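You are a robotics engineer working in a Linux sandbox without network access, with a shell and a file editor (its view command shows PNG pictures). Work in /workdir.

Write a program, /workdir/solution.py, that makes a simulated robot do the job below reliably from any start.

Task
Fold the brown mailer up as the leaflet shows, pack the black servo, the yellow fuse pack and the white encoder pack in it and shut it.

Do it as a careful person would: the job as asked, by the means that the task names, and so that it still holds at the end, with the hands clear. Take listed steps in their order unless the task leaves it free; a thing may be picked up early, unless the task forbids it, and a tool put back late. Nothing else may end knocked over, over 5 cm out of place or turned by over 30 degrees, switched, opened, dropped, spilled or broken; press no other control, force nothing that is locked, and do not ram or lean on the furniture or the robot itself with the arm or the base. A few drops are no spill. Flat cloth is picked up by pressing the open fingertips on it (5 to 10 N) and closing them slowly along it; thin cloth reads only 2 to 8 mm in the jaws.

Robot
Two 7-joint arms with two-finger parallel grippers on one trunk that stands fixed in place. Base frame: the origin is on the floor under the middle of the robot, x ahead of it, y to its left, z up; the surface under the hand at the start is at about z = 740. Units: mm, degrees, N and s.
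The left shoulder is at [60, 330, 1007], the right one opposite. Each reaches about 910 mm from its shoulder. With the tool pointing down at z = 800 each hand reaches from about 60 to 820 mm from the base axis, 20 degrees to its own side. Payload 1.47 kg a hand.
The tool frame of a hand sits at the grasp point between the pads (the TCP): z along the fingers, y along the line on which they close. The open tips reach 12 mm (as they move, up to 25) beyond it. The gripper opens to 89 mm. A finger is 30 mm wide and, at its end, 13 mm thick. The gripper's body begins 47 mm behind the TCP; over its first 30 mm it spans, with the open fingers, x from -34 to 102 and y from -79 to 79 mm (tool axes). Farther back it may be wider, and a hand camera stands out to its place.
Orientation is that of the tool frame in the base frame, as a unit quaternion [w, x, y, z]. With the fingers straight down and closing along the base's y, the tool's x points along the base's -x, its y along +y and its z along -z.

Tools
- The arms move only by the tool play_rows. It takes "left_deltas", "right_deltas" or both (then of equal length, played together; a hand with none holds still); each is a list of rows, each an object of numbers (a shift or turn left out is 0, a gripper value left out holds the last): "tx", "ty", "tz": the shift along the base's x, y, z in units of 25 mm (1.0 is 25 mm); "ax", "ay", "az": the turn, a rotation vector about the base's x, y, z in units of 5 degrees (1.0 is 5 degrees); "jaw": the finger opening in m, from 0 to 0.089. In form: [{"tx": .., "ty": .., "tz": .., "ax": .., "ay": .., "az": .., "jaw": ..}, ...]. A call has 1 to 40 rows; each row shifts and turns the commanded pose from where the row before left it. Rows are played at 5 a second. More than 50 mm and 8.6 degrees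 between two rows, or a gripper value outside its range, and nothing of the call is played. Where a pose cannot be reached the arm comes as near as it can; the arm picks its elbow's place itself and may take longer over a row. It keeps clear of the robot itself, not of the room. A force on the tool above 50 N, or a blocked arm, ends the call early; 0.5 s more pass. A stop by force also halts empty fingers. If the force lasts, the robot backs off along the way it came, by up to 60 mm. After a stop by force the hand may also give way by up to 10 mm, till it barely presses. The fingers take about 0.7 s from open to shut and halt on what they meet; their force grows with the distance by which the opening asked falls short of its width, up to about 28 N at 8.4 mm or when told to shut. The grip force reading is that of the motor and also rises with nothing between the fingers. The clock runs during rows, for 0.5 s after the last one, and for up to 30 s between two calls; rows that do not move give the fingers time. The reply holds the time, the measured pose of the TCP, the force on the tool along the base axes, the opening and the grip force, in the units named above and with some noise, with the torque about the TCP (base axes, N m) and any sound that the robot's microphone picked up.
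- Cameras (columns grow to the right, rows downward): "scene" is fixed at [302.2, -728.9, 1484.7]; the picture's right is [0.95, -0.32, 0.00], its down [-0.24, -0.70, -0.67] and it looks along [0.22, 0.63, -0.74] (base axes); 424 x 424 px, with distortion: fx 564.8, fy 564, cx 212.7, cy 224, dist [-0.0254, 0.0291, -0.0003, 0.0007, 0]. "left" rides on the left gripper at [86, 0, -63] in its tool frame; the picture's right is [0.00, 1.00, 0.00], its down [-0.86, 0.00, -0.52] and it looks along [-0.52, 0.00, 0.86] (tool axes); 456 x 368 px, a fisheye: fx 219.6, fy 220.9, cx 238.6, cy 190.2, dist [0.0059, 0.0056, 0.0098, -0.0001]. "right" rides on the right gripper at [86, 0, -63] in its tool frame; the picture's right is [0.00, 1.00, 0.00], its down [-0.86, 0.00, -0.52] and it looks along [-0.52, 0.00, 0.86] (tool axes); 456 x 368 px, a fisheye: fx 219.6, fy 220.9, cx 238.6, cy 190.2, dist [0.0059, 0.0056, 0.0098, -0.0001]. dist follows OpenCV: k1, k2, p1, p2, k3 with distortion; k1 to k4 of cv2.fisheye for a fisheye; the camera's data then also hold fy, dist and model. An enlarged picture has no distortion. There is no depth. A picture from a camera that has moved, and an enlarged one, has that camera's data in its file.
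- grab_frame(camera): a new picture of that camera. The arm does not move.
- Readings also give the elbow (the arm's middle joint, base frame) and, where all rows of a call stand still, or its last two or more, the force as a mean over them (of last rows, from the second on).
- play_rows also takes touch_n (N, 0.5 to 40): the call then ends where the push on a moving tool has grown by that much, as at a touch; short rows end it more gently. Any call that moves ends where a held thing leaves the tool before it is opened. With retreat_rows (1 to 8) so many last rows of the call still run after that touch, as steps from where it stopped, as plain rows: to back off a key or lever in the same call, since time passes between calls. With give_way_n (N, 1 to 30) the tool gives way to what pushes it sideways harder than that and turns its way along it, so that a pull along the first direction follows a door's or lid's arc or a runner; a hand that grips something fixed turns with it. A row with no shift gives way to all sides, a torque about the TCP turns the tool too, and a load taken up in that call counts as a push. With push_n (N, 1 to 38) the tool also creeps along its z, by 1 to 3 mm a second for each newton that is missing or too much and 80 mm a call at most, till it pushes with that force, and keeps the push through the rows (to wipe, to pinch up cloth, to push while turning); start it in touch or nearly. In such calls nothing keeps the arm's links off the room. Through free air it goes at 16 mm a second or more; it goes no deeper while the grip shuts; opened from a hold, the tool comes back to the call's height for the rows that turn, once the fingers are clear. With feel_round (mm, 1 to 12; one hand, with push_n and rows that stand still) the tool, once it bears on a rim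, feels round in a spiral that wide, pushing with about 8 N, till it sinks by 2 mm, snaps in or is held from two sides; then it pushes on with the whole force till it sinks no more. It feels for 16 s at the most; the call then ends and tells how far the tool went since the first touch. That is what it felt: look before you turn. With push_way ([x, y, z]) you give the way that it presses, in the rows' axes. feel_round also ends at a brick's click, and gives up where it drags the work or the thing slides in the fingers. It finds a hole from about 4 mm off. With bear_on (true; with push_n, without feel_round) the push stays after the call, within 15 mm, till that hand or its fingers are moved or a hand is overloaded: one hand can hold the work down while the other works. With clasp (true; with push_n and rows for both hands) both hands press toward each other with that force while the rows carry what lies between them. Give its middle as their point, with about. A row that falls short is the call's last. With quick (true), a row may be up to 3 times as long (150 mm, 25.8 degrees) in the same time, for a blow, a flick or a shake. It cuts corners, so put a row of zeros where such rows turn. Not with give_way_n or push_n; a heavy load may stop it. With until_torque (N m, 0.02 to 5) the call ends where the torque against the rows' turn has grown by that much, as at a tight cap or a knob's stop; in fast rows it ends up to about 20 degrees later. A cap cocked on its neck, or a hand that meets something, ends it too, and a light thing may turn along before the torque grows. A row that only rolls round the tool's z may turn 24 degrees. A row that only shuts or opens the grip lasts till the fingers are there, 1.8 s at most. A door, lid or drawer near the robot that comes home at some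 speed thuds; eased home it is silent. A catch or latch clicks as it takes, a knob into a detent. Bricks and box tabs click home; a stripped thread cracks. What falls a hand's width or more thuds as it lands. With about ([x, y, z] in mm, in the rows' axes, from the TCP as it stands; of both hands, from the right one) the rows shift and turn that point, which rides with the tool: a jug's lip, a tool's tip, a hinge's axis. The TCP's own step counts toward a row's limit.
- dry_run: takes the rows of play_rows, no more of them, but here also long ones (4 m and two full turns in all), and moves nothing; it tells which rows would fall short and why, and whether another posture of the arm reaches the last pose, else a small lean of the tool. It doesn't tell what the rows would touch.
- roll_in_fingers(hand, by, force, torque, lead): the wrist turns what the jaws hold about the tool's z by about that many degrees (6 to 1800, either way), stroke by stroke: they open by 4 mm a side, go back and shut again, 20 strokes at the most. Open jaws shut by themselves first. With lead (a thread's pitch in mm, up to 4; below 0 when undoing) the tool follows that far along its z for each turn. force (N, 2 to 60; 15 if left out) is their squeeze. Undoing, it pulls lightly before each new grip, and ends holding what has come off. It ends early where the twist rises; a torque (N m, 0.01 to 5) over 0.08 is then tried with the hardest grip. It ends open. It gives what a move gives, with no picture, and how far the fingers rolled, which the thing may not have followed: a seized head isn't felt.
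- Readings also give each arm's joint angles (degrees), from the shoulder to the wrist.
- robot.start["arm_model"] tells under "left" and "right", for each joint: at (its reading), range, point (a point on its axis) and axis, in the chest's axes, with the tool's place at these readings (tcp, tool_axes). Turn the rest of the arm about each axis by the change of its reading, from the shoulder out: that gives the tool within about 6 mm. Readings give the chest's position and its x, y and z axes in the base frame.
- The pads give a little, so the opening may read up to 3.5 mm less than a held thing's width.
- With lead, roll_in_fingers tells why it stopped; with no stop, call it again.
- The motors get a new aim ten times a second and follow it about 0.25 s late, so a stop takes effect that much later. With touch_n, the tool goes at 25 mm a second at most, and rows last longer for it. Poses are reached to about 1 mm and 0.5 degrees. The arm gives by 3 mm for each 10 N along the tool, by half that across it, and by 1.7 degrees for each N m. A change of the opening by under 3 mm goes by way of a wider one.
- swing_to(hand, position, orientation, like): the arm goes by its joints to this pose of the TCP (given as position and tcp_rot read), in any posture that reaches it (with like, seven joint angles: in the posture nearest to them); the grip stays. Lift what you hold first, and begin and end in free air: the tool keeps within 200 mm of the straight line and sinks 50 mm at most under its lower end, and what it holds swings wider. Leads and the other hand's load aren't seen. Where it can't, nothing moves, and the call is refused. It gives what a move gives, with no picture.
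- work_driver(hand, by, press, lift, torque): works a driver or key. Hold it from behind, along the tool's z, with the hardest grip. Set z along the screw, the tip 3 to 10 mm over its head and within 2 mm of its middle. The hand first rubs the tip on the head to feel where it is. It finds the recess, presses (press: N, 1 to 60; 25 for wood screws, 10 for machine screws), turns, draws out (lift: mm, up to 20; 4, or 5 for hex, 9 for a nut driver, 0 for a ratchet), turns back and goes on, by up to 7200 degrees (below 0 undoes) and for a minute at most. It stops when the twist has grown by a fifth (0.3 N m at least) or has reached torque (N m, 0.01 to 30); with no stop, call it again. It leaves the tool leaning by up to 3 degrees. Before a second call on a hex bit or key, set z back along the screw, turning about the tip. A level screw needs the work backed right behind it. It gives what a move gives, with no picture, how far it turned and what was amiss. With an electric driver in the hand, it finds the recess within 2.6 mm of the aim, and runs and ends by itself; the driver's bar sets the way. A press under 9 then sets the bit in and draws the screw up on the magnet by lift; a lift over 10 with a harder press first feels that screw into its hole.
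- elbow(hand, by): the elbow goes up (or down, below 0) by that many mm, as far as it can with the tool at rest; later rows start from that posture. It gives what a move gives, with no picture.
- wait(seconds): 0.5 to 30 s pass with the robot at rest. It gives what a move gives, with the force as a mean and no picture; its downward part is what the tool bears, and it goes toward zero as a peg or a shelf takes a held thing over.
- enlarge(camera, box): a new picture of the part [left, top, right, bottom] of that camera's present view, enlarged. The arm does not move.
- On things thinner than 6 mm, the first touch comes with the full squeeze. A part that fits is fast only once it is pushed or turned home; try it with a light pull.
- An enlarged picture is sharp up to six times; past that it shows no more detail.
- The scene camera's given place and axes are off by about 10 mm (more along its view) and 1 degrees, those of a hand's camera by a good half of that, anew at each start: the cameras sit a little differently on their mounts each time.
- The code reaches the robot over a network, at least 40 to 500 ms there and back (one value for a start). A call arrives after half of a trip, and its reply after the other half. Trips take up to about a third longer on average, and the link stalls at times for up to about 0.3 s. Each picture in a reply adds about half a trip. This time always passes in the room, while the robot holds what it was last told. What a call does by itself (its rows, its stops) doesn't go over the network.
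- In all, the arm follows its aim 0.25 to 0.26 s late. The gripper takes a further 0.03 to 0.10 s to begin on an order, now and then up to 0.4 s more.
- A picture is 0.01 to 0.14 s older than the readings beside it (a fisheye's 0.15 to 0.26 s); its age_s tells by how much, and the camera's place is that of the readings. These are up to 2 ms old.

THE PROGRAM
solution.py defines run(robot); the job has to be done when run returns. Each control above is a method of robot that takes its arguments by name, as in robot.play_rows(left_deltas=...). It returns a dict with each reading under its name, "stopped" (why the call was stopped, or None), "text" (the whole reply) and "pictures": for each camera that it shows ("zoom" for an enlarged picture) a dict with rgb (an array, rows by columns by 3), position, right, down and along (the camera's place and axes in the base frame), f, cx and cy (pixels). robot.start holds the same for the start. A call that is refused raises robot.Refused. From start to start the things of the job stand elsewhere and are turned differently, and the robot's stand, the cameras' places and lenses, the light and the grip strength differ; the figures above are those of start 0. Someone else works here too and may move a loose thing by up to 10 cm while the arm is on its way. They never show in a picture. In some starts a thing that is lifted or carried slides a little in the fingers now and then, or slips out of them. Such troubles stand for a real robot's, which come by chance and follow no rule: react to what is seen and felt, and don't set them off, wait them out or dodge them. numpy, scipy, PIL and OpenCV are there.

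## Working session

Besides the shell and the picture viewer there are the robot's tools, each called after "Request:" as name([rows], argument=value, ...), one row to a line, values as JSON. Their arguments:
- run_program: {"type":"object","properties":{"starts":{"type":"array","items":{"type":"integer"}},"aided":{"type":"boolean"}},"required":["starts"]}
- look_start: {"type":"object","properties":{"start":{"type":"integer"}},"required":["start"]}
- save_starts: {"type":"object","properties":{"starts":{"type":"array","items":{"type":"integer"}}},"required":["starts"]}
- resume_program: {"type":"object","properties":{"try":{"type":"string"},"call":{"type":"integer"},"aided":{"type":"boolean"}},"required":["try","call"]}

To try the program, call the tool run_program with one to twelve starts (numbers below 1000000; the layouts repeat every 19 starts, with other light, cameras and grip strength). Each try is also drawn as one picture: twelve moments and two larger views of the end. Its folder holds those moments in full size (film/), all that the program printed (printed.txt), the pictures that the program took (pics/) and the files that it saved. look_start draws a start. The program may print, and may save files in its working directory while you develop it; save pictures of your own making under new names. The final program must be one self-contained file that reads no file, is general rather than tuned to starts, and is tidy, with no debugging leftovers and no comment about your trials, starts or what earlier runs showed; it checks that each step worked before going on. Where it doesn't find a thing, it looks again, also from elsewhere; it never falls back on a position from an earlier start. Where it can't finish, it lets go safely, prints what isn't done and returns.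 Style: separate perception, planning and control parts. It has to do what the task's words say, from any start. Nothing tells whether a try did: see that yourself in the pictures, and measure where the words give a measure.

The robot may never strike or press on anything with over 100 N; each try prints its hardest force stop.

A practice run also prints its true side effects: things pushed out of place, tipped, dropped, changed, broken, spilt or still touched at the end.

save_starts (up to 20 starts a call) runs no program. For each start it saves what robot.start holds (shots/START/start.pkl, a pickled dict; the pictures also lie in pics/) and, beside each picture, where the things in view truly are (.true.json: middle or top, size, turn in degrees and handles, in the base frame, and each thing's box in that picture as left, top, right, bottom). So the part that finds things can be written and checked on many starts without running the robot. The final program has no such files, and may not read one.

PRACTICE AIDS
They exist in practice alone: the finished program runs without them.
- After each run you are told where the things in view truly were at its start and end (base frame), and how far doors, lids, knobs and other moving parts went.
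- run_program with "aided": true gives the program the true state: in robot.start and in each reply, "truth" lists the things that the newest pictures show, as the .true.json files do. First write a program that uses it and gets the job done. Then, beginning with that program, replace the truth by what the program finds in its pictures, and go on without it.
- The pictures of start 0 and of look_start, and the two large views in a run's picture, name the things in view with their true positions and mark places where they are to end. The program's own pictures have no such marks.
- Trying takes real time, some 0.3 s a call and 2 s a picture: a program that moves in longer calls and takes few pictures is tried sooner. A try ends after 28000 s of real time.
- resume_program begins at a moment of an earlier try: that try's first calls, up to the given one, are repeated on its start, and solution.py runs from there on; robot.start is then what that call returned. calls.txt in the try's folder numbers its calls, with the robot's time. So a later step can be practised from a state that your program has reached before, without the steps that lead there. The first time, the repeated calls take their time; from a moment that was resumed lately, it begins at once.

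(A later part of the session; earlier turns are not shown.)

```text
truly, at the end (base frame, mm): brown mailer middle [394.0, 3.0, 741.0], turned -88.0 degrees; brown mailer left wall top middle [391.0, 88.0, 805.0], turned to 82.1 degrees (shut 90.0, open 0.0); brown mailer right wall top middle [397.0, -82.0, 805.0], turned to 85.2 degrees (shut 90.0, open 0.0); brown mailer right front ear middle [362.0, -83.0, 774.0], turned to 89.8 degrees (shut 90.0, open 0.0); brown mailer left front ear middle [356.0, 87.0, 774.0], turned to 89.5 degrees (shut 90.0, open 0.0); brown mailer left lid wing middle [391.0, 79.0, 783.0], turned to 92.0 degrees (shut 90.0, open 0.0); brown mailer right lid wing middle [396.0, -74.0, 783.0], turned to 89.1 degrees (shut 90.0, open 0.0); brown mailer left outer wall middle [391.0, 91.0, 773.0], turned to 89.6 degrees (shut 90.0, open 0.0); brown mailer left inner wall middle [391.0, 84.0, 774.0], turned to 97.1 degrees (shut 90.0, open 0.0); brown mailer right outer wall middle [397.0, -85.0, 773.0], turned to 89.6 degrees (shut 90.0, open 0.0); brown mailer right inner wall middle [397.0, -78.0, 774.0], turned to 94.1 degrees (shut 90.0, open 0.0); brown mailer lid middle [395.0, 3.0, 806.0], turned to 87.3 degrees (shut 90.0, open 0.0); brown mailer tuck flap middle [340.0, 1.0, 780.0], turned to 91.3 degrees (shut 90.0, open 0.0); brown mailer front wall middle [334.0, 1.0, 772.0], turned to 83.5 degrees (shut 90.0, open 0.0); brown mailer back wall middle [450.0, 5.0, 773.0], turned to 91.0 degrees (shut 90.0, open 0.0)
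truly, parts that move: brown mailer right lid wing turns from 90 (shut) to 0 (open) degrees: 0 at the start, 0 to 162.7 on the way, 89.1 at the end; brown mailer right back ear turns from 90 (shut) to 0 (open) degrees: 0 at the start, 0 to 158.8 on the way, 89.4 at the end; brown mailer lid turns from 90 (shut) to 0 (open) degrees: -0 at the start, -0.4 to 91.4 on the way, 87.3 at the end; brown mailer left inner wall turns from 90 (shut) to 0 (open) degrees: 0 at the start, -0.3 to 109.2 on the way, 97.1 at the end; brown mailer tuck flap turns from 90 (shut) to 0 (open) degrees: -0 at the start, -0.9 to 133.3 on the way, 91.3 at the end; brown mailer left wall top turns from 90 (shut) to 0 (open) degrees: 0 at the start, -0.3 to 98.3 on the way, 82.1 at the end; brown mailer right inner wall turns from 90 (shut) to 0 (open) degrees: 0 at the start, -0.2 to 109.2 on the way, 94.1 at the end; brown mailer right wall top turns from 90 (shut) to 0 (open) degrees: 0 at the start, 0 to 98.6 on the way, 85.2 at the end
Setback while trying to shut the lid: stopped in row 8 (right hand): the force on the tool passed its limit at 52 N (the readings are from after the stop); the commanded 
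The attempt to shut the lid didn't take.
The attempt to shut the lid didn't take.
The mailer is folded, packed and shut.

start 20: the program ran to its end; ended at 875 s after 401 calls; force stops 0; side effects: none; picture: runs/057_start20/film.png
truly, at the start (base frame, mm): brown mailer middle [542.0, -58.0, 741.0], turned -60.0 degrees; black servo middle [568.0, 365.0, 750.0], turned -113.0 degrees; brown mailer inside top [546.0, -56.0, 743.0], turned -60.0 degrees; yellow fuse pack middle [611.0, 239.0, 748.0], turned 115.0 degrees; white encoder pack middle [464.0, -270.0, 749.0], turned -50.0 degrees; brown mailer left inner wall middle [448.0, 106.0, 741.0], turned to 0.0 degrees (shut 90.0, open 0.0); brown mailer left wall top middle [465.0, 76.0, 741.0], turned to 0.0 degrees (shut 90.0, open 0.0); brown mailer left back ear middle [563.0, 81.0, 741.0], turned to 0.0 degrees (shut 90.0, open 0.0); brown mailer left outer wall middle [483.0, 46.0, 741.0], turned to -0.0 degrees (shut 90.0, open 0.0); brown mailer front wall middle [467.0, -102.0, 741.0], turned to 0.0 degrees (shut 90.0, open 0.0); brown mailer right front ear middle [522.0, -196.0, 741.0], turned to -0.0 degrees (shut 90.0, open 0.0); brown mailer left lid wing middle [644.0, 116.0, 741.0], turned to 0.0 degrees (shut 90.0, open 0.0); brown mailer right outer wall middle [602.0, -162.0, 741.0], turned to -0.0 degrees (shut 90.0, open 0.0); brown mailer left front ear middle [412.0, -6.0, 741.0], turned to -0.0 degrees (shut 90.0, open 0.0); brown mailer right wall top middle [620.0, -192.0, 741.0], turned to 0.0 degrees (shut 90.0, open 0.0); brown mailer right inner wall middle [637.0, -222.0, 741.0], turned to 0.0 degrees (shut 90.0, open 0.0)
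truly, at the end (base frame, mm): brown mailer middle [385.0, -156.0, 741.0], turned 0.0 degrees; black servo middle [424.0, -129.0, 753.0], turned -100.0 degrees; brown mailer inside top [385.0, -152.0, 743.0], turned 0.0 degrees; yellow fuse pack middle [356.0, -127.0, 751.0], turned -179.0 degrees; white encoder pack middle [357.0, -172.0, 752.0], turned -180.0 degrees; brown mailer tuck flap middle [385.0, -131.0, 925.0], turned to 57.6 degrees (shut 90.0, open 0.0); brown mailer lid middle [385.0, -99.0, 859.0], turned to 14.1 degrees (shut 90.0, open 0.0); brown mailer left lid wing middle [310.0, -122.0, 856.0], turned to 93.1 degrees (shut 90.0, open 0.0); brown mailer right lid wing middle [462.0, -122.0, 856.0], turned to 90.4 degrees (shut 90.0, open 0.0); brown mailer left wall top middle [300.0, -156.0, 805.0], turned to 85.3 degrees (shut 90.0, open 0.0); brown mailer right wall top middle [471.0, -156.0, 805.0], turned to 81.3 degrees (shut 90.0, open 0.0); brown mailer left inner wall middle [304.0, -156.0, 774.0], turned to 94.0 degrees (shut 90.0, open 0.0); brown mailer front wall middle [386.0, -215.0, 773.0], turned to 85.6 degrees (shut 90.0, open 0.0); brown mailer left outer wall middle [297.0, -156.0, 773.0], turned to 89.5 degrees (shut 90.0, open 0.0); brown mailer left back ear middle [300.0, -121.0, 774.0], turned to 89.7 degrees (shut 90.0, open 0.0); brown mailer back wall middle [385.0, -96.0, 773.0], turned to 83.2 degrees (shut 90.0, open 0.0)
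truly, parts that move: brown mailer left inner wall turns from 90 (shut) to 0 (open) degrees: 0 at the start, 0 to 108.8 on the way, 94 at the end; brown mailer left wall top turns from 90 (shut) to 0 (open) degrees: 0 at the start, -0.2 to 97.9 on the way, 85.3 at the end; brown mailer left back ear turns from 90 (shut) to 0 (open) degrees: 0 at the start, -1.4 to 163.1 on the way, 89.7 at the end; brown mailer left outer wall turns from 90 (shut) to 0 (open) degrees: -0 at the start, -0 to 90.8 on the way, 89.5 at the end; brown mailer front wall turns from 90 (shut) to 0 (open) degrees: 0 at the start, 0 to 143.4 on the way, 85.6 at the end; brown mailer right front ear turns from 90 (shut) to 0 (open) degrees: -0 at the start, -19.2 to 165.5 on the way, 89.5 at the end; brown mailer left lid wing turns from 90 (shut) to 0 (open) degrees: 0 at the start, 0 to 163.5 on the way, 93.1 at the end; brown mailer right outer wall turns from 90 (shut) to 0 (open) degrees: -0 at the start, -0 to 90.5 on the way, 89.6 at the end
Setback while trying to shut the lid: the mailer isn't to be made out
Setback while trying to shut the lid: the mailer isn't to be made out
Setback while trying to shut the lid: the mailer isn't to be made out
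Setback while trying to shut the lid: the mailer isn't to be made out
Stopped: couldn't shut the lid. Not done: shut the lid

start 28: the program ran to its end; ended at 752 s after 380 calls; force stops 0; side effects: none; picture: runs/057_start28/film.png
truly, at the start (base frame, mm): brown mailer middle [539.0, -54.0, 741.0], turned -90.0 degrees; black servo middle [510.0, 264.0, 750.0], turned 41.0 degrees; brown mailer inside top [543.0, -54.0, 743.0], turned -90.0 degrees; yellow fuse pack middle [620.0, 228.0, 748.0], turned 67.0 degrees; white encoder pack middle [613.0, -462.0, 749.0], turned -114.0 degrees; brown mailer left inner wall middle [538.0, 135.0, 741.0], turned to 0.0 degrees (shut 90.0, open 0.0); brown mailer left wall top middle [538.0, 101.0, 741.0], turned to 0.0 degrees (shut 90.0, open 0.0); brown mailer left front ear middle [452.0, 56.0, 741.0], turned to -0.0 degrees (shut 90.0, open 0.0); brown mailer right inner wall middle [540.0, -243.0, 741.0], turned to 0.0 degrees (shut 90.0, open 0.0); brown mailer left outer wall middle [538.0, 66.0, 741.0], turned to -0.0 degrees (shut 90.0, open 0.0); brown mailer right wall top middle [539.0, -209.0, 741.0], turned to 0.0 degrees (shut 90.0, open 0.0); brown mailer right outer wall middle [539.0, -174.0, 741.0], turned to -0.0 degrees (shut 90.0, open 0.0); brown mailer right back ear middle [626.0, -163.0, 741.0], turned to 0.0 degrees (shut 90.0, open 0.0); brown mailer left back ear middle [625.0, 57.0, 741.0], turned to 0.0 degrees (shut 90.0, open 0.0); brown mailer right lid wing middle [714.0, -153.0, 741.0], turned to 0.0 degrees (shut 90.0, open 0.0); brown mailer right front ear middle [453.0, -164.0, 741.0], turned to -0.0 degrees (shut 90.0, open 0.0)
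truly, at the end (base frame, mm): brown mailer middle [480.0, -40.0, 741.0], turned -88.0 degrees; brown mailer right wall top middle [483.0, -125.0, 805.0], turned to 81.8 degrees (shut 90.0, open 0.0); brown mailer left wall top middle [477.0, 45.0, 805.0], turned to 81.3 degrees (shut 90.0, open 0.0); brown mailer right front ear middle [449.0, -126.0, 773.0], turned to 89.5 degrees (shut 90.0, open 0.0); brown mailer left front ear middle [443.0, 44.0, 773.0], turned to 89.5 degrees (shut 90.0, open 0.0); brown mailer right lid wing middle [483.0, -117.0, 784.0], turned to 89.8 degrees (shut 90.0, open 0.0); brown mailer left lid wing middle [478.0, 35.0, 784.0], turned to 95.5 degrees (shut 90.0, open 0.0); brown mailer right outer wall middle [483.0, -129.0, 773.0], turned to 89.6 degrees (shut 90.0, open 0.0); brown mailer right inner wall middle [483.0, -122.0, 774.0], turned to 97.4 degrees (shut 90.0, open 0.0); brown mailer left outer wall middle [477.0, 48.0, 773.0], turned to 89.6 degrees (shut 90.0, open 0.0); brown mailer left inner wall middle [477.0, 41.0, 775.0], turned to 98.0 degrees (shut 90.0, open 0.0); brown mailer lid middle [482.0, -40.0, 807.0], turned to 87.8 degrees (shut 90.0, open 0.0); brown mailer tuck flap middle [427.0, -42.0, 782.0], turned to 90.7 degrees (shut 90.0, open 0.0); brown mailer front wall middle [421.0, -42.0, 773.0], turned to 86.0 degrees (shut 90.0, open 0.0); brown mailer back wall middle [537.0, -38.0, 773.0], turned to 89.2 degrees (shut 90.0, open 0.0)
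truly, parts that move: brown mailer left inner wall turns from 90 (shut) to 0 (open) degrees: 0 at the start, -0.1 to 108.8 on the way, 98 at the end; brown mailer left wall top turns from 90 (shut) to 0 (open) degrees: 0 at the start, -0.3 to 97.9 on the way, 81.3 at the end; brown mailer left front ear turns from 90 (shut) to 0 (open) degrees: -0 at the start, -27 to 162.5 on the way, 89.5 at the end; brown mailer right inner wall turns from 90 (shut) to 0 (open) degrees: 0 at the start, -0.1 to 109.3 on the way, 97.4 at the end; brown mailer left outer wall turns from 90 (shut) to 0 (open) degrees: -0 at the start, -0 to 90.5 on the way, 89.6 at the end; brown mailer right wall top turns from 90 (shut) to 0 (open) degrees: 0 at the start, 0 to 99.2 on the way, 81.8 at the end; brown mailer right outer wall turns from 90 (shut) to 0 (open) degrees: -0 at the start, -0 to 90.4 on the way, 89.6 at the end; brown mailer right back ear turns from 90 (shut) to 0 (open) degrees: 0 at the start, 0 to 163.4 on the way, 89.5 at the end
The mailer is folded, packed and shut.

start 31: the program ran to its end; ended at 943 s after 490 calls; force stops 0; side effects: none; picture: runs/057_start31/film.png
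truly, at the start (base frame, mm): brown mailer middle [560.0, -87.0, 741.0], turned -64.0 degrees; black servo middle [602.0, 128.0, 750.0], turned -3.0 degrees; brown mailer inside top [564.0, -86.0, 743.0], turned -64.0 degrees; yellow fuse pack middle [512.0, 193.0, 748.0], turned 55.0 degrees; white encoder pack middle [553.0, -337.0, 749.0], turned 104.0 degrees; brown mailer left inner wall middle [478.0, 83.0, 741.0], turned to 0.0 degrees (shut 90.0, open 0.0); brown mailer left wall top middle [493.0, 52.0, 741.0], turned to 0.0 degrees (shut 90.0, open 0.0); brown mailer left outer wall middle [508.0, 21.0, 741.0], turned to -0.0 degrees (shut 90.0, open 0.0); brown mailer left front ear middle [434.0, -26.0, 741.0], turned to -0.0 degrees (shut 90.0, open 0.0); brown mailer left back ear middle [590.0, 49.0, 741.0], turned to 0.0 degrees (shut 90.0, open 0.0); brown mailer left lid wing middle [674.0, 79.0, 741.0], turned to 0.0 degrees (shut 90.0, open 0.0); brown mailer front wall middle [481.0, -125.0, 741.0], turned to 0.0 degrees (shut 90.0, open 0.0); brown mailer back wall middle [639.0, -49.0, 741.0], turned to -0.0 degrees (shut 90.0, open 0.0); brown mailer right front ear middle [530.0, -224.0, 741.0], turned to -0.0 degrees (shut 90.0, open 0.0); brown mailer lid middle [717.0, -12.0, 741.0], turned to -0.0 degrees (shut 90.0, open 0.0); brown mailer right outer wall middle [612.0, -195.0, 741.0], turned to -0.0 degrees (shut 90.0, open 0.0)
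truly, at the end (base frame, mm): brown mailer middle [421.0, -4.0, 741.0], turned -86.0 degrees; brown mailer left wall top middle [415.0, 81.0, 805.0], turned to 82.1 degrees (shut 90.0, open 0.0); brown mailer right wall top middle [427.0, -89.0, 805.0], turned to 83.5 degrees (shut 90.0, open 0.0); brown mailer left front ear middle [382.0, 78.0, 773.0], turned to 89.5 degrees (shut 90.0, open 0.0); brown mailer right front ear middle [393.0, -91.0, 773.0], turned to 89.5 degrees (shut 90.0, open 0.0); brown mailer left lid wing middle [415.0, 71.0, 783.0], turned to 94.5 degrees (shut 90.0, open 0.0); brown mailer right lid wing middle [425.0, -81.0, 783.0], turned to 91.0 degrees (shut 90.0, open 0.0); brown mailer left outer wall middle [415.0, 84.0, 773.0], turned to 89.6 degrees (shut 90.0, open 0.0); brown mailer left inner wall middle [416.0, 77.0, 774.0], turned to 97.2 degrees (shut 90.0, open 0.0); brown mailer right outer wall middle [427.0, -93.0, 773.0], turned to 89.6 degrees (shut 90.0, open 0.0); brown mailer right inner wall middle [426.0, -85.0, 774.0], turned to 95.8 degrees (shut 90.0, open 0.0); brown mailer lid middle [421.0, -4.0, 806.0], turned to 87.4 degrees (shut 90.0, open 0.0); brown mailer tuck flap middle [367.0, -8.0, 779.0], turned to 91.6 degrees (shut 90.0, open 0.0); brown mailer front wall middle [362.0, -8.0, 773.0], turned to 85.7 degrees (shut 90.0, open 0.0)
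truly, parts that move: brown mailer left inner wall turns from 90 (shut) to 0 (open) degrees: 0 at the start, 0 to 109.1 on the way, 97.2 at the end; brown mailer left wall top turns from 90 (shut) to 0 (open) degrees: 0 at the start, -0.2 to 97.6 on the way, 82.1 at the end; brown mailer left outer wall turns from 90 (shut) to 0 (open) degrees: -0 at the start, -0 to 90.7 on the way, 89.6 at the end; brown mailer left front ear turns from 90 (shut) to 0 (open) degrees: -0 at the start, -27.1 to 162.7 on the way, 89.5 at the end; brown mailer left back ear turns from 90 (shut) to 0 (open) degrees: 0 at the start, -1.3 to 169.3 on the way, 89.6 at the end; brown mailer left lid wing turns from 90 (shut) to 0 (open) degrees: 0 at the start, 0 to 167.2 on the way, 94.5 at the end; brown mailer front wall turns from 90 (shut) to 0 (open) degrees: 0 at the start, 0 to 146.2 on the way, 85.7 at the end; brown mailer back wall turns from 90 (shut) to 0 (open) degrees: -0 at the start, -0 to 91.2 on the way, 91.1 at the end
The attempt to shut the lid didn't take.
The attempt to shut the lid didn't take.
The mailer is folded, packed and shut.

start 32: the program ran to its end; ended at 853 s after 468 calls; force stops 0; side effects: none; picture: runs/057_start32/film.png
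truly, at the start (base frame, mm): brown mailer middle [391.0, 11.0, 741.0], turned -100.0 degrees; black servo middle [578.0, 263.0, 750.0], turned -94.0 degrees; brown mailer inside top [395.0, 10.0, 743.0], turned -100.0 degrees; yellow fuse pack middle [431.0, 362.0, 748.0], turned 58.0 degrees; white encoder pack middle [469.0, -354.0, 749.0], turned 88.0 degrees; brown mailer left inner wall middle [425.0, 197.0, 741.0], turned to 0.0 degrees (shut 90.0, open 0.0); brown mailer left wall top middle [419.0, 163.0, 741.0], turned to 0.0 degrees (shut 90.0, open 0.0); brown mailer left outer wall middle [412.0, 129.0, 741.0], turned to -0.0 degrees (shut 90.0, open 0.0); brown mailer right back ear middle [457.0, -113.0, 741.0], turned to 0.0 degrees (shut 90.0, open 0.0); brown mailer left front ear middle [325.0, 135.0, 741.0], turned to -0.0 degrees (shut 90.0, open 0.0); brown mailer left back ear middle [496.0, 104.0, 741.0], turned to 0.0 degrees (shut 90.0, open 0.0); brown mailer right outer wall middle [370.0, -107.0, 741.0], turned to -0.0 degrees (shut 90.0, open 0.0); brown mailer right wall top middle [363.0, -141.0, 741.0], turned to 0.0 degrees (shut 90.0, open 0.0); brown mailer right lid wing middle [545.0, -119.0, 741.0], turned to 0.0 degrees (shut 90.0, open 0.0); brown mailer back wall middle [478.0, -5.0, 741.0], turned to -0.0 degrees (shut 90.0, open 0.0); brown mailer right inner wall middle [357.0, -175.0, 741.0], turned to 0.0 degrees (shut 90.0, open 0.0)
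truly, at the end (base frame, mm): brown mailer middle [433.0, -30.0, 741.0], turned -87.0 degrees; brown mailer right wall top middle [438.0, -115.0, 805.0], turned to 83.9 degrees (shut 90.0, open 0.0); brown mailer left wall top middle [428.0, 55.0, 805.0], turned to 82.1 degrees (shut 90.0, open 0.0); brown mailer right front ear middle [403.0, -117.0, 774.0], turned to 89.5 degrees (shut 90.0, open 0.0); brown mailer left front ear middle [393.0, 53.0, 774.0], turned to 89.5 degrees (shut 90.0, open 0.0); brown mailer right lid wing middle [437.0, -106.0, 783.0], turned to 92.3 degrees (shut 90.0, open 0.0); brown mailer left lid wing middle [428.0, 46.0, 783.0], turned to 91.3 degrees (shut 90.0, open 0.0); brown mailer right outer wall middle [438.0, -118.0, 773.0], turned to 89.6 degrees (shut 90.0, open 0.0); brown mailer right inner wall middle [438.0, -111.0, 774.0], turned to 95.4 degrees (shut 90.0, open 0.0); brown mailer left outer wall middle [428.0, 58.0, 773.0], turned to 89.6 degrees (shut 90.0, open 0.0); brown mailer left inner wall middle [428.0, 51.0, 774.0], turned to 97.2 degrees (shut 90.0, open 0.0); brown mailer lid middle [433.0, -30.0, 806.0], turned to 87.3 degrees (shut 90.0, open 0.0); brown mailer tuck flap middle [379.0, -33.0, 779.0], turned to 91.4 degrees (shut 90.0, open 0.0); brown mailer front wall middle [373.0, -33.0, 772.0], turned to 83.6 degrees (shut 90.0, open 0.0); brown mailer back wall middle [489.0, -27.0, 773.0], turned to 91.2 degrees (shut 90.0, open 0.0)
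truly, parts that move: brown mailer left inner wall turns from 90 (shut) to 0 (open) degrees: 0 at the start, -0.3 to 109.4 on the way, 97.2 at the end; brown mailer left wall top turns from 90 (shut) to 0 (open) degrees: 0 at the start, -0.3 to 98.3 on the way, 82.1 at the end; brown mailer left outer wall turns from 90 (shut) to 0 (open) degrees: -0 at the start, -0.1 to 90.5 on the way, 89.6 at the end; brown mailer right back ear turns from 90 (shut) to 0 (open) degrees: 0 at the start, -1 to 160.1 on the way, 89.5 at the end; brown mailer left front ear turns from 90 (shut) to 0 (open) degrees: -0 at the start, -22.1 to 160.4 on the way, 89.5 at the end; brown mailer left back ear turns from 90 (shut) to 0 (open) degrees: 0 at the start, -0.7 to 164.3 on the way, 89.5 at the end; brown mailer right outer wall turns from 90 (shut) to 0 (open) degrees: -0 at the start, -0.1 to 90.4 on the way, 89.6 at the end; brown mailer right wall top turns from 90 (shut) to 0 (open) degrees: 0 at the start, 0 to 97.8 on the way, 83.9 at the end
The attempt to shut the lid didn't take.
The attempt to shut the lid didn't take.
The mailer is folded, packed and shut.

start 33: the program ran to its end; ended at 897 s after 492 calls; force stops 0; side effects: none; picture: runs/057_start33/film.png
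truly, at the start (base frame, mm): brown mailer middle [421.0, -145.0, 741.0], turned -71.0 degrees; black servo middle [416.0, 158.0, 750.0], turned -179.0 degrees; brown mailer inside top [425.0, -143.0, 743.0], turned -71.0 degrees; yellow fuse pack middle [335.0, 174.0, 748.0], turned 59.0 degrees; white encoder pack middle [438.0, -420.0, 749.0], turned -81.0 degrees; brown mailer left back ear middle [468.0, -13.0, 741.0], turned to 0.0 degrees (shut 90.0, open 0.0); brown mailer left inner wall middle [361.0, 34.0, 741.0], turned to 0.0 degrees (shut 90.0, open 0.0); brown mailer left wall top middle [372.0, 2.0, 741.0], turned to 0.0 degrees (shut 90.0, open 0.0); brown mailer left lid wing middle [555.0, 6.0, 741.0], turned to 0.0 degrees (shut 90.0, open 0.0); brown mailer left outer wall middle [383.0, -31.0, 741.0], turned to -0.0 degrees (shut 90.0, open 0.0); brown mailer right front ear middle [375.0, -277.0, 741.0], turned to -0.0 degrees (shut 90.0, open 0.0); brown mailer right outer wall middle [460.0, -258.0, 741.0], turned to -0.0 degrees (shut 90.0, open 0.0); brown mailer front wall middle [338.0, -173.0, 741.0], turned to 0.0 degrees (shut 90.0, open 0.0); brown mailer right wall top middle [471.0, -291.0, 741.0], turned to 0.0 degrees (shut 90.0, open 0.0); brown mailer right inner wall middle [482.0, -324.0, 741.0], turned to 0.0 degrees (shut 90.0, open 0.0); brown mailer back wall middle [505.0, -116.0, 741.0], turned to -0.0 degrees (shut 90.0, open 0.0)
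truly, at the end (base frame, mm): brown mailer middle [397.0, -67.0, 741.0], turned -80.0 degrees; brown mailer left wall top middle [383.0, 17.0, 805.0], turned to 84.0 degrees (shut 90.0, open 0.0); brown mailer right wall top middle [411.0, -151.0, 805.0], turned to 85.3 degrees (shut 90.0, open 0.0); brown mailer left lid wing middle [390.0, 9.0, 786.0], turned to 93.2 degrees (shut 90.0, open 0.0); brown mailer right lid wing middle [416.0, -142.0, 786.0], turned to 89.0 degrees (shut 90.0, open 0.0); brown mailer left outer wall middle [382.0, 20.0, 773.0], turned to 89.6 degrees (shut 90.0, open 0.0); brown mailer left inner wall middle [383.0, 13.0, 774.0], turned to 95.3 degrees (shut 90.0, open 0.0); brown mailer right outer wall middle [412.0, -154.0, 773.0], turned to 89.6 degrees (shut 90.0, open 0.0); brown mailer right inner wall middle [411.0, -147.0, 774.0], turned to 94.0 degrees (shut 90.0, open 0.0); brown mailer lid middle [405.0, -66.0, 809.0], turned to 91.2 degrees (shut 90.0, open 0.0); brown mailer tuck flap middle [348.0, -75.0, 786.0], turned to 87.6 degrees (shut 90.0, open 0.0); brown mailer front wall middle [342.0, -76.0, 773.0], turned to 91.0 degrees (shut 90.0, open 0.0); brown mailer back wall middle [456.0, -57.0, 773.0], turned to 84.0 degrees (shut 90.0, open 0.0)
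truly, parts that move: brown mailer left back ear turns from 90 (shut) to 0 (open) degrees: 0 at the start, -4.9 to 167 on the way, 89.7 at the end; brown mailer left inner wall turns from 90 (shut) to 0 (open) degrees: 0 at the start, -0.3 to 108.7 on the way, 95.3 at the end; brown mailer left wall top turns from 90 (shut) to 0 (open) degrees: 0 at the start, -0.3 to 98.8 on the way, 84 at the end; brown mailer left lid wing turns from 90 (shut) to 0 (open) degrees: 0 at the start, 0 to 165.2 on the way, 93.2 at the end; brown mailer left outer wall turns from 90 (shut) to 0 (open) degrees: -0 at the start, -0.1 to 90.4 on the way, 89.6 at the end; brown mailer right front ear turns from 90 (shut) to 0 (open) degrees: -0 at the start, -34.2 to 162.2 on the way, 89.5 at the end; brown mailer right outer wall turns from 90 (shut) to 0 (open) degrees: -0 at the start, -0 to 90.4 on the way, 89.6 at the end; brown mailer front wall turns from 90 (shut) to 0 (open) degrees: 0 at the start, 0 to 148.5 on the way, 91 at the end
Setback while trying to make room for the blank: the black servo isn't in the fingers
The attempt to shut the lid didn't take.
The mailer is folded, packed and shut.

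start 36: the program ran to its end; ended at 1188 s after 535 calls; force stops 0; side effects: none; picture: runs/057_start36/film.png
truly, at the start (base frame, mm): brown mailer middle [549.0, 28.0, 741.0], turned -75.0 degrees; black servo middle [609.0, 293.0, 750.0], turned -54.0 degrees; brown mailer inside top [553.0, 29.0, 743.0], turned -75.0 degrees; yellow fuse pack middle [627.0, 204.0, 748.0], turned -6.0 degrees; white encoder pack middle [585.0, -264.0, 749.0], turned -19.0 degrees; brown mailer left front ear middle [436.0, 111.0, 741.0], turned to -0.0 degrees (shut 90.0, open 0.0); brown mailer left inner wall middle [499.0, 210.0, 741.0], turned to 0.0 degrees (shut 90.0, open 0.0); brown mailer left wall top middle [508.0, 177.0, 741.0], turned to 0.0 degrees (shut 90.0, open 0.0); brown mailer left outer wall middle [517.0, 144.0, 741.0], turned to -0.0 degrees (shut 90.0, open 0.0); brown mailer right front ear middle [495.0, -101.0, 741.0], turned to -0.0 degrees (shut 90.0, open 0.0); brown mailer left back ear middle [603.0, 157.0, 741.0], turned to 0.0 degrees (shut 90.0, open 0.0); brown mailer front wall middle [464.0, 5.0, 741.0], turned to 0.0 degrees (shut 90.0, open 0.0); brown mailer right outer wall middle [581.0, -88.0, 741.0], turned to -0.0 degrees (shut 90.0, open 0.0); brown mailer right wall top middle [590.0, -121.0, 741.0], turned to 0.0 degrees (shut 90.0, open 0.0); brown mailer right inner wall middle [599.0, -154.0, 741.0], turned to 0.0 degrees (shut 90.0, open 0.0); brown mailer back wall middle [634.0, 51.0, 741.0], turned to -0.0 degrees (shut 90.0, open 0.0)
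truly, at the end (base frame, mm): brown mailer middle [417.0, -65.0, 741.0], turned -75.0 degrees; black servo middle [456.0, -93.0, 753.0], turned -179.0 degrees; yellow fuse pack middle [444.0, -24.0, 751.0], turned -76.0 degrees; white encoder pack middle [407.0, -37.0, 752.0], turned 104.0 degrees; brown mailer tuck flap middle [372.0, -76.0, 855.0], turned to 73.1 degrees (shut 90.0, open 0.0); brown mailer left lid wing middle [403.0, 10.0, 820.0], turned to 94.4 degrees (shut 90.0, open 0.0); brown mailer right lid wing middle [441.0, -137.0, 820.0], turned to 92.6 degrees (shut 90.0, open 0.0); brown mailer left wall top middle [395.0, 18.0, 805.0], turned to 83.6 degrees (shut 90.0, open 0.0); brown mailer right wall top middle [438.0, -147.0, 805.0], turned to 84.0 degrees (shut 90.0, open 0.0); brown mailer lid middle [436.0, -59.0, 838.0], turned to 58.6 degrees (shut 90.0, open 0.0); brown mailer left front ear middle [361.0, 9.0, 774.0], turned to 89.4 degrees (shut 90.0, open 0.0); brown mailer right front ear middle [404.0, -156.0, 774.0], turned to 89.4 degrees (shut 90.0, open 0.0); brown mailer left outer wall middle [394.0, 21.0, 773.0], turned to 89.5 degrees (shut 90.0, open 0.0); brown mailer left inner wall middle [396.0, 14.0, 774.0], turned to 95.7 degrees (shut 90.0, open 0.0); brown mailer right outer wall middle [439.0, -150.0, 773.0], turned to 89.5 degrees (shut 90.0, open 0.0); brown mailer right inner wall middle [437.0, -143.0, 774.0], turned to 95.3 degrees (shut 90.0, open 0.0)
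truly, parts that move: brown mailer left front ear turns from 90 (shut) to 0 (open) degrees: -0 at the start, -26.3 to 163.1 on the way, 89.4 at the end; brown mailer left inner wall turns from 90 (shut) to 0 (open) degrees: 0 at the start, 0 to 108.9 on the way, 95.7 at the end; brown mailer left wall top turns from 90 (shut) to 0 (open) degrees: 0 at the start, -0.2 to 98 on the way, 83.6 at the end; brown mailer left outer wall turns from 90 (shut) to 0 (open) degrees: -0 at the start, -0.1 to 90.6 on the way, 89.5 at the end; brown mailer right front ear turns from 90 (shut) to 0 (open) degrees: -0 at the start, -26.3 to 164.2 on the way, 89.4 at the end; brown mailer left back ear turns from 90 (shut) to 0 (open) degrees: 0 at the start, -1.3 to 167.9 on the way, 89.4 at the end; brown mailer front wall turns from 90 (shut) to 0 (open) degrees: 0 at the start, 0 to 146 on the way, 83.5 at the end; brown mailer right outer wall turns from 90 (shut) to 0 (open) degrees: -0 at the start, -0 to 90.4 on the way, 89.5 at the end
The attempt to shut the lid didn't take.
The attempt to shut the lid didn't take.
The attempt to shut the lid didn't take.
The attempt to shut the lid didn't take.
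Stopped: couldn't shut the lid. Not done: shut the lid
```

```bash
cd /workdir; for s in 20 31 32 36; do echo == $s; sed -n '/shut the lid t/,$p' runs/057_start$s/log.txt | grep -v swing | sed 's/L[fb]e=[0-9]* //g;s/R[fb]e=[0-9]* //g;s/[LR][oi]w=[0-9]* //g;s/[LR]wt=[0-9]* //g' | cut -c1-150 | head -15; done
```

```text
== 20
## shut the lid t748
  v48 t766 ag0.95 (467.7,36.4,0.4) Llidg=96 Rlidg=94 bw=84 fw=87 tuck=43 | err [ 0.5  2.  -0.3] Rwt+5
   S l2      d(-0.4 -2.0 0.3) r0.00 bw84 lid1 tuck45 wg 94 90 tip-fw(96,154) [[0, 0, 0], [0, 0, 0]]
   S l1      d(-3.2 -2.4 1.6) r0.00 bw84 lid1 tuck45 wg 93 90 tip-fw(96,154) [[1, 1, 0], [0, 0, -1]]
   S r1      d(-3.2 -2.4 1.6) r0.00 bw84 lid1 tuck45 wg 93 90 tip-fw(96,154) [[0, 1, 0], [-1, 0, 0]]
   S r15     d(-28.5 -3.7 0.2) r-0.00 bw85 lid5 tuck122 wg 93 90 tip-fw(69,80) [[0, -1, 0], [1, 0, 3]]
   S r1      d(-38.0 -4.0 -0.0) r0.00 bw85 lid1 tuck128 wg 93 90 tip-fw(78,79) [[0, 0, 0], [0, -1, 0]]
   ! t784 ['stopped in row 5 (right hand): the held thing left the tool; the commanded pose is now the measured one'] 
   S r7      d(-61.7 -1.9 -0.7) r0.21 bw83 lid53 tuck93 wg 93 90 tip-fw(5,33) [[0, 0, 0], [-1, -4, 19]]
   S l2      d(-61.3 -1.2 -0.8) r0.21 bw83 lid53 tuck93 wg 93 90 tip-fw(5,33) [[0, 1, -1], [0, -3, 19]]
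   S r4      d(-56.0 -2.3 -0.6) r0.06 bw83 lid29 tuck87 wg 93 90 tip-fw(27,84) [[0, 0, 0], [2, -3, 13]]
   ! t796 [] [[0.0, -0.0, 0.0], [10.0, -7.0, 35.0]]
   S r3      d(-56.9 -1.2 -0.6) r0.14 bw83 lid28 tuck88 wg 93 90 tip-fw(28,84) [[0, 0, 0], [10, -7, 35]]
   ! t800 [] [[0.0, 0.0, -0.0], [10.0, -6.0, 35.0]]
  v49 t817 LOST (414.6,-144.1,90.4) Llidg=93 Rlidg=90 bw=83 fw=87 tuck=99 lid=3
== 31
## shut the lid t756
  v54 t773 ag0.98 (482.1,0.5,1.3) Llidg=95 Rlidg=92 bw=83 fw=87 tuck=49 | err [ 1.   3.2 -0.7] Lwt+4 Liw-4
   S l2      d(-1.1 -3.1 0.7) r0.00 bw83 lid1 tuck47 wg 95 91 tip-fw(98,153) [[0, 0, 0], [-1, -1, 0]]
   S l1      d(-2.5 -3.3 1.3) r-0.00 bw83 lid1 tuck47 wg 95 91 tip-fw(98,153) [[0, 1, 1], [0, 0, 0]]
   S r1      d(-2.5 -3.3 1.3) r-0.00 bw83 lid1 tuck47 wg 95 91 tip-fw(98,153) [[0, 0, 1], [0, 0, 0]]
   S r15     d(-2.6 -3.4 1.5) r0.00 bw86 lid19 tuck106 wg 95 91 tip-fw(41,79) [[0, 0, 0], [-1, 0, 3]]
   S r1      d(-32.5 -4.3 0.3) r0.00 bw86 lid-0 tuck119 wg 95 91 tip-fw(75,87) [[0, 0, 1], [1, 0, 4]]
   ! t788 ['stopped in row 5 (right hand): the held thing left the tool; the commanded pose is now the measured one'] 
   S r7      d(-36.3 -4.4 -0.2) r-0.00 bw88 lid39 tuck133 wg 95 91 tip-fw(39,32) [[0, 0, 0], [0, -2, 6]]
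   S l2      d(-36.3 -4.4 -0.2) r-0.00 bw88 lid39 tuck133 wg 95 91 tip-fw(39,32) [[0, 0, 0], [-1, -3, 6]]
   S r4      d(-36.3 -4.1 0.4) r-0.00 bw89 lid25 tuck94 wg 95 91 tip-fw(20,75) [[0, 0, 0], [3, -1, 12]]
   ! t798 ['stopped in row 8 (right hand): the held thing left the tool; the commanded pose is now the measured one'] [[-0.0, -0.0, 0.0], [-1.0, -10.0
   ! t799 [] [[0.0, -0.0, 0.0], [4.0, -9.0, 46.0]]
   S r3      d(-39.9 -2.6 -0.1) r0.10 bw91 lid26 tuck100 wg 95 91 tip-fw(18,65) [[0, 0, 0], [4, -9, 46]]
   ! t803 [] [[0.0, 0.0, -0.0], [4.0, -7.0, 45.0]]
== 32
## shut the lid t680
  v50 t695 ag0.87 (484.2,-16.8,1.5) Llidg=94 Rlidg=95 bw=83 fw=87 tuck=46 lid=1 | err [ 0.6  1.3 -0.1] Lwt+4 Liw-4
   S l2      d(-0.6 -1.2 0.1) r-0.00 bw83 lid1 tuck46 wg 92 92 tip-fw(96,153) [[0, 0, 0], [0, 0, 0]]
   S l1      d(-1.2 -1.1 0.3) r0.00 bw83 lid1 tuck46 wg 92 92 tip-fw(96,153) [[0, 0, -1], [0, 0, -1]]
   S r1      d(-1.2 -1.1 0.3) r-0.00 bw83 lid1 tuck46 wg 92 92 tip-fw(96,153) [[0, 0, 0], [0, 0, 0]]
   S r15     d(-1.2 -1.0 0.3) r-0.00 bw85 lid28 tuck114 wg 92 95 tip-fw(38,60) [[0, 0, 0], [-1, 0, 4]]
   S r1      d(-33.9 -3.2 -0.4) r-0.00 bw85 lid1 tuck124 wg 92 95 tip-fw(78,82) [[0, 0, 0], [1, 0, 4]]
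   S r7      d(-36.6 -2.5 -0.1) r-0.00 bw89 lid39 tuck131 wg 92 95 tip-fw(37,31) [[1, 0, 0], [-2, -2, 10]]
   S l2      d(-36.6 -2.5 -0.1) r-0.00 bw89 lid39 tuck131 wg 92 95 tip-fw(37,31) [[0, 0, 0], [-2, -3, 11]]
   S r4      d(-36.2 -1.9 0.1) r-0.00 bw90 lid25 tuck94 wg 92 95 tip-fw(19,75) [[0, 0, 0], [3, -2, 14]]
   ! t717 [] [[0.0, 0.0, -0.0], [-1.0, -13.0, 47.0]]
   S r3      d(-36.4 -1.6 0.1) r0.02 bw91 lid17 tuck99 wg 92 95 tip-fw(28,79) [[0, 0, 0], [-1, -13, 47]]
   ! t721 [] [[0.0, -0.0, 0.0], [-0.0, -12.0, 47.0]]
   ! t722 ['stopped in row 3 (right hand): the held thing left the tool; the commanded pose is now the measured one'] 
  v51 t736 ag0.92 (443.4,-29.6,2.8) Llidg=94 Rlidg=95 bw=87 fw=86 tuck=111 lid=20 | err [-0.1 -0.3  0.1] Lwt+4 tuck+50 lid+6
== 36
## shut the lid t883
  v53 t901 ag0.92 (477.0,-22.5,2.0) Llidg=94 Rlidg=96 bw=83 fw=87 tuck=49 | err [ 0.   2.8 -0.6] 
   S l2      d(-0.0 -2.7 0.5) r-0.00 bw84 lid1 tuck47 wg 95 93 tip-fw(97,153) [[0, -1, 0], [0, 1, 0]]
   S l1      d(-2.2 -3.0 1.7) r-0.00 bw84 lid1 tuck47 wg 95 93 tip-fw(97,153) [[0, 0, -1], [0, 0, 1]]
   S r1      d(-2.2 -3.0 1.7) r-0.00 bw84 lid1 tuck47 wg 95 93 tip-fw(97,153) [[0, -1, 0], [0, 0, 0]]
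   S r15     d(-2.4 -2.9 1.8) r-0.00 bw85 lid27 tuck115 wg 95 96 tip-fw(39,61) [[0, 0, 0], [-1, 0, 5]]
   S r1      d(-40.7 -4.7 -0.3) r0.00 bw85 lid-1 tuck127 wg 95 96 tip-fw(82,81) [[0, 0, 0], [0, 0, 0]]
   ! t922 ['stopped in row 5 (right hand): the held thing left the tool; the commanded pose is now the measured one'] 
   S r7      d(-72.1 -4.5 -0.7) r0.26 bw83 lid54 tuck104 wg 95 96 tip-fw(14,25) [[0, 0, 0], [-1, -4, 19]]
   S l2      d(-72.0 -4.1 -0.6) r0.25 bw83 lid55 tuck104 wg 95 96 tip-fw(13,24) [[0, 0, 0], [0, -2, 18]]
   S r4      d(-90.5 -4.7 -0.7) r0.37 bw83 lid50 tuck88 wg 95 96 tip-fw(7,44) [[0, 0, 0], [1, 0, 5]]
   S r3      d(-152.8 -8.2 -0.2) r0.65 bw83 lid46 tuck107 wg 95 96 tip-fw(23,39) [[0, 0, 0], [2, 0, 3]]
   ! t941 ['stopped in row 3 (right hand): the held thing left the tool; the commanded pose is now the measured one'] 
  v54 t957 ag0.95 (405.8,-67.8,11.3) Llidg=94 Rlidg=96 bw=84 fw=87 tuck=91 lid=20 | err [1.  0.9 0.1] tuck+33
The attempt to shut the lid didn't take.
```

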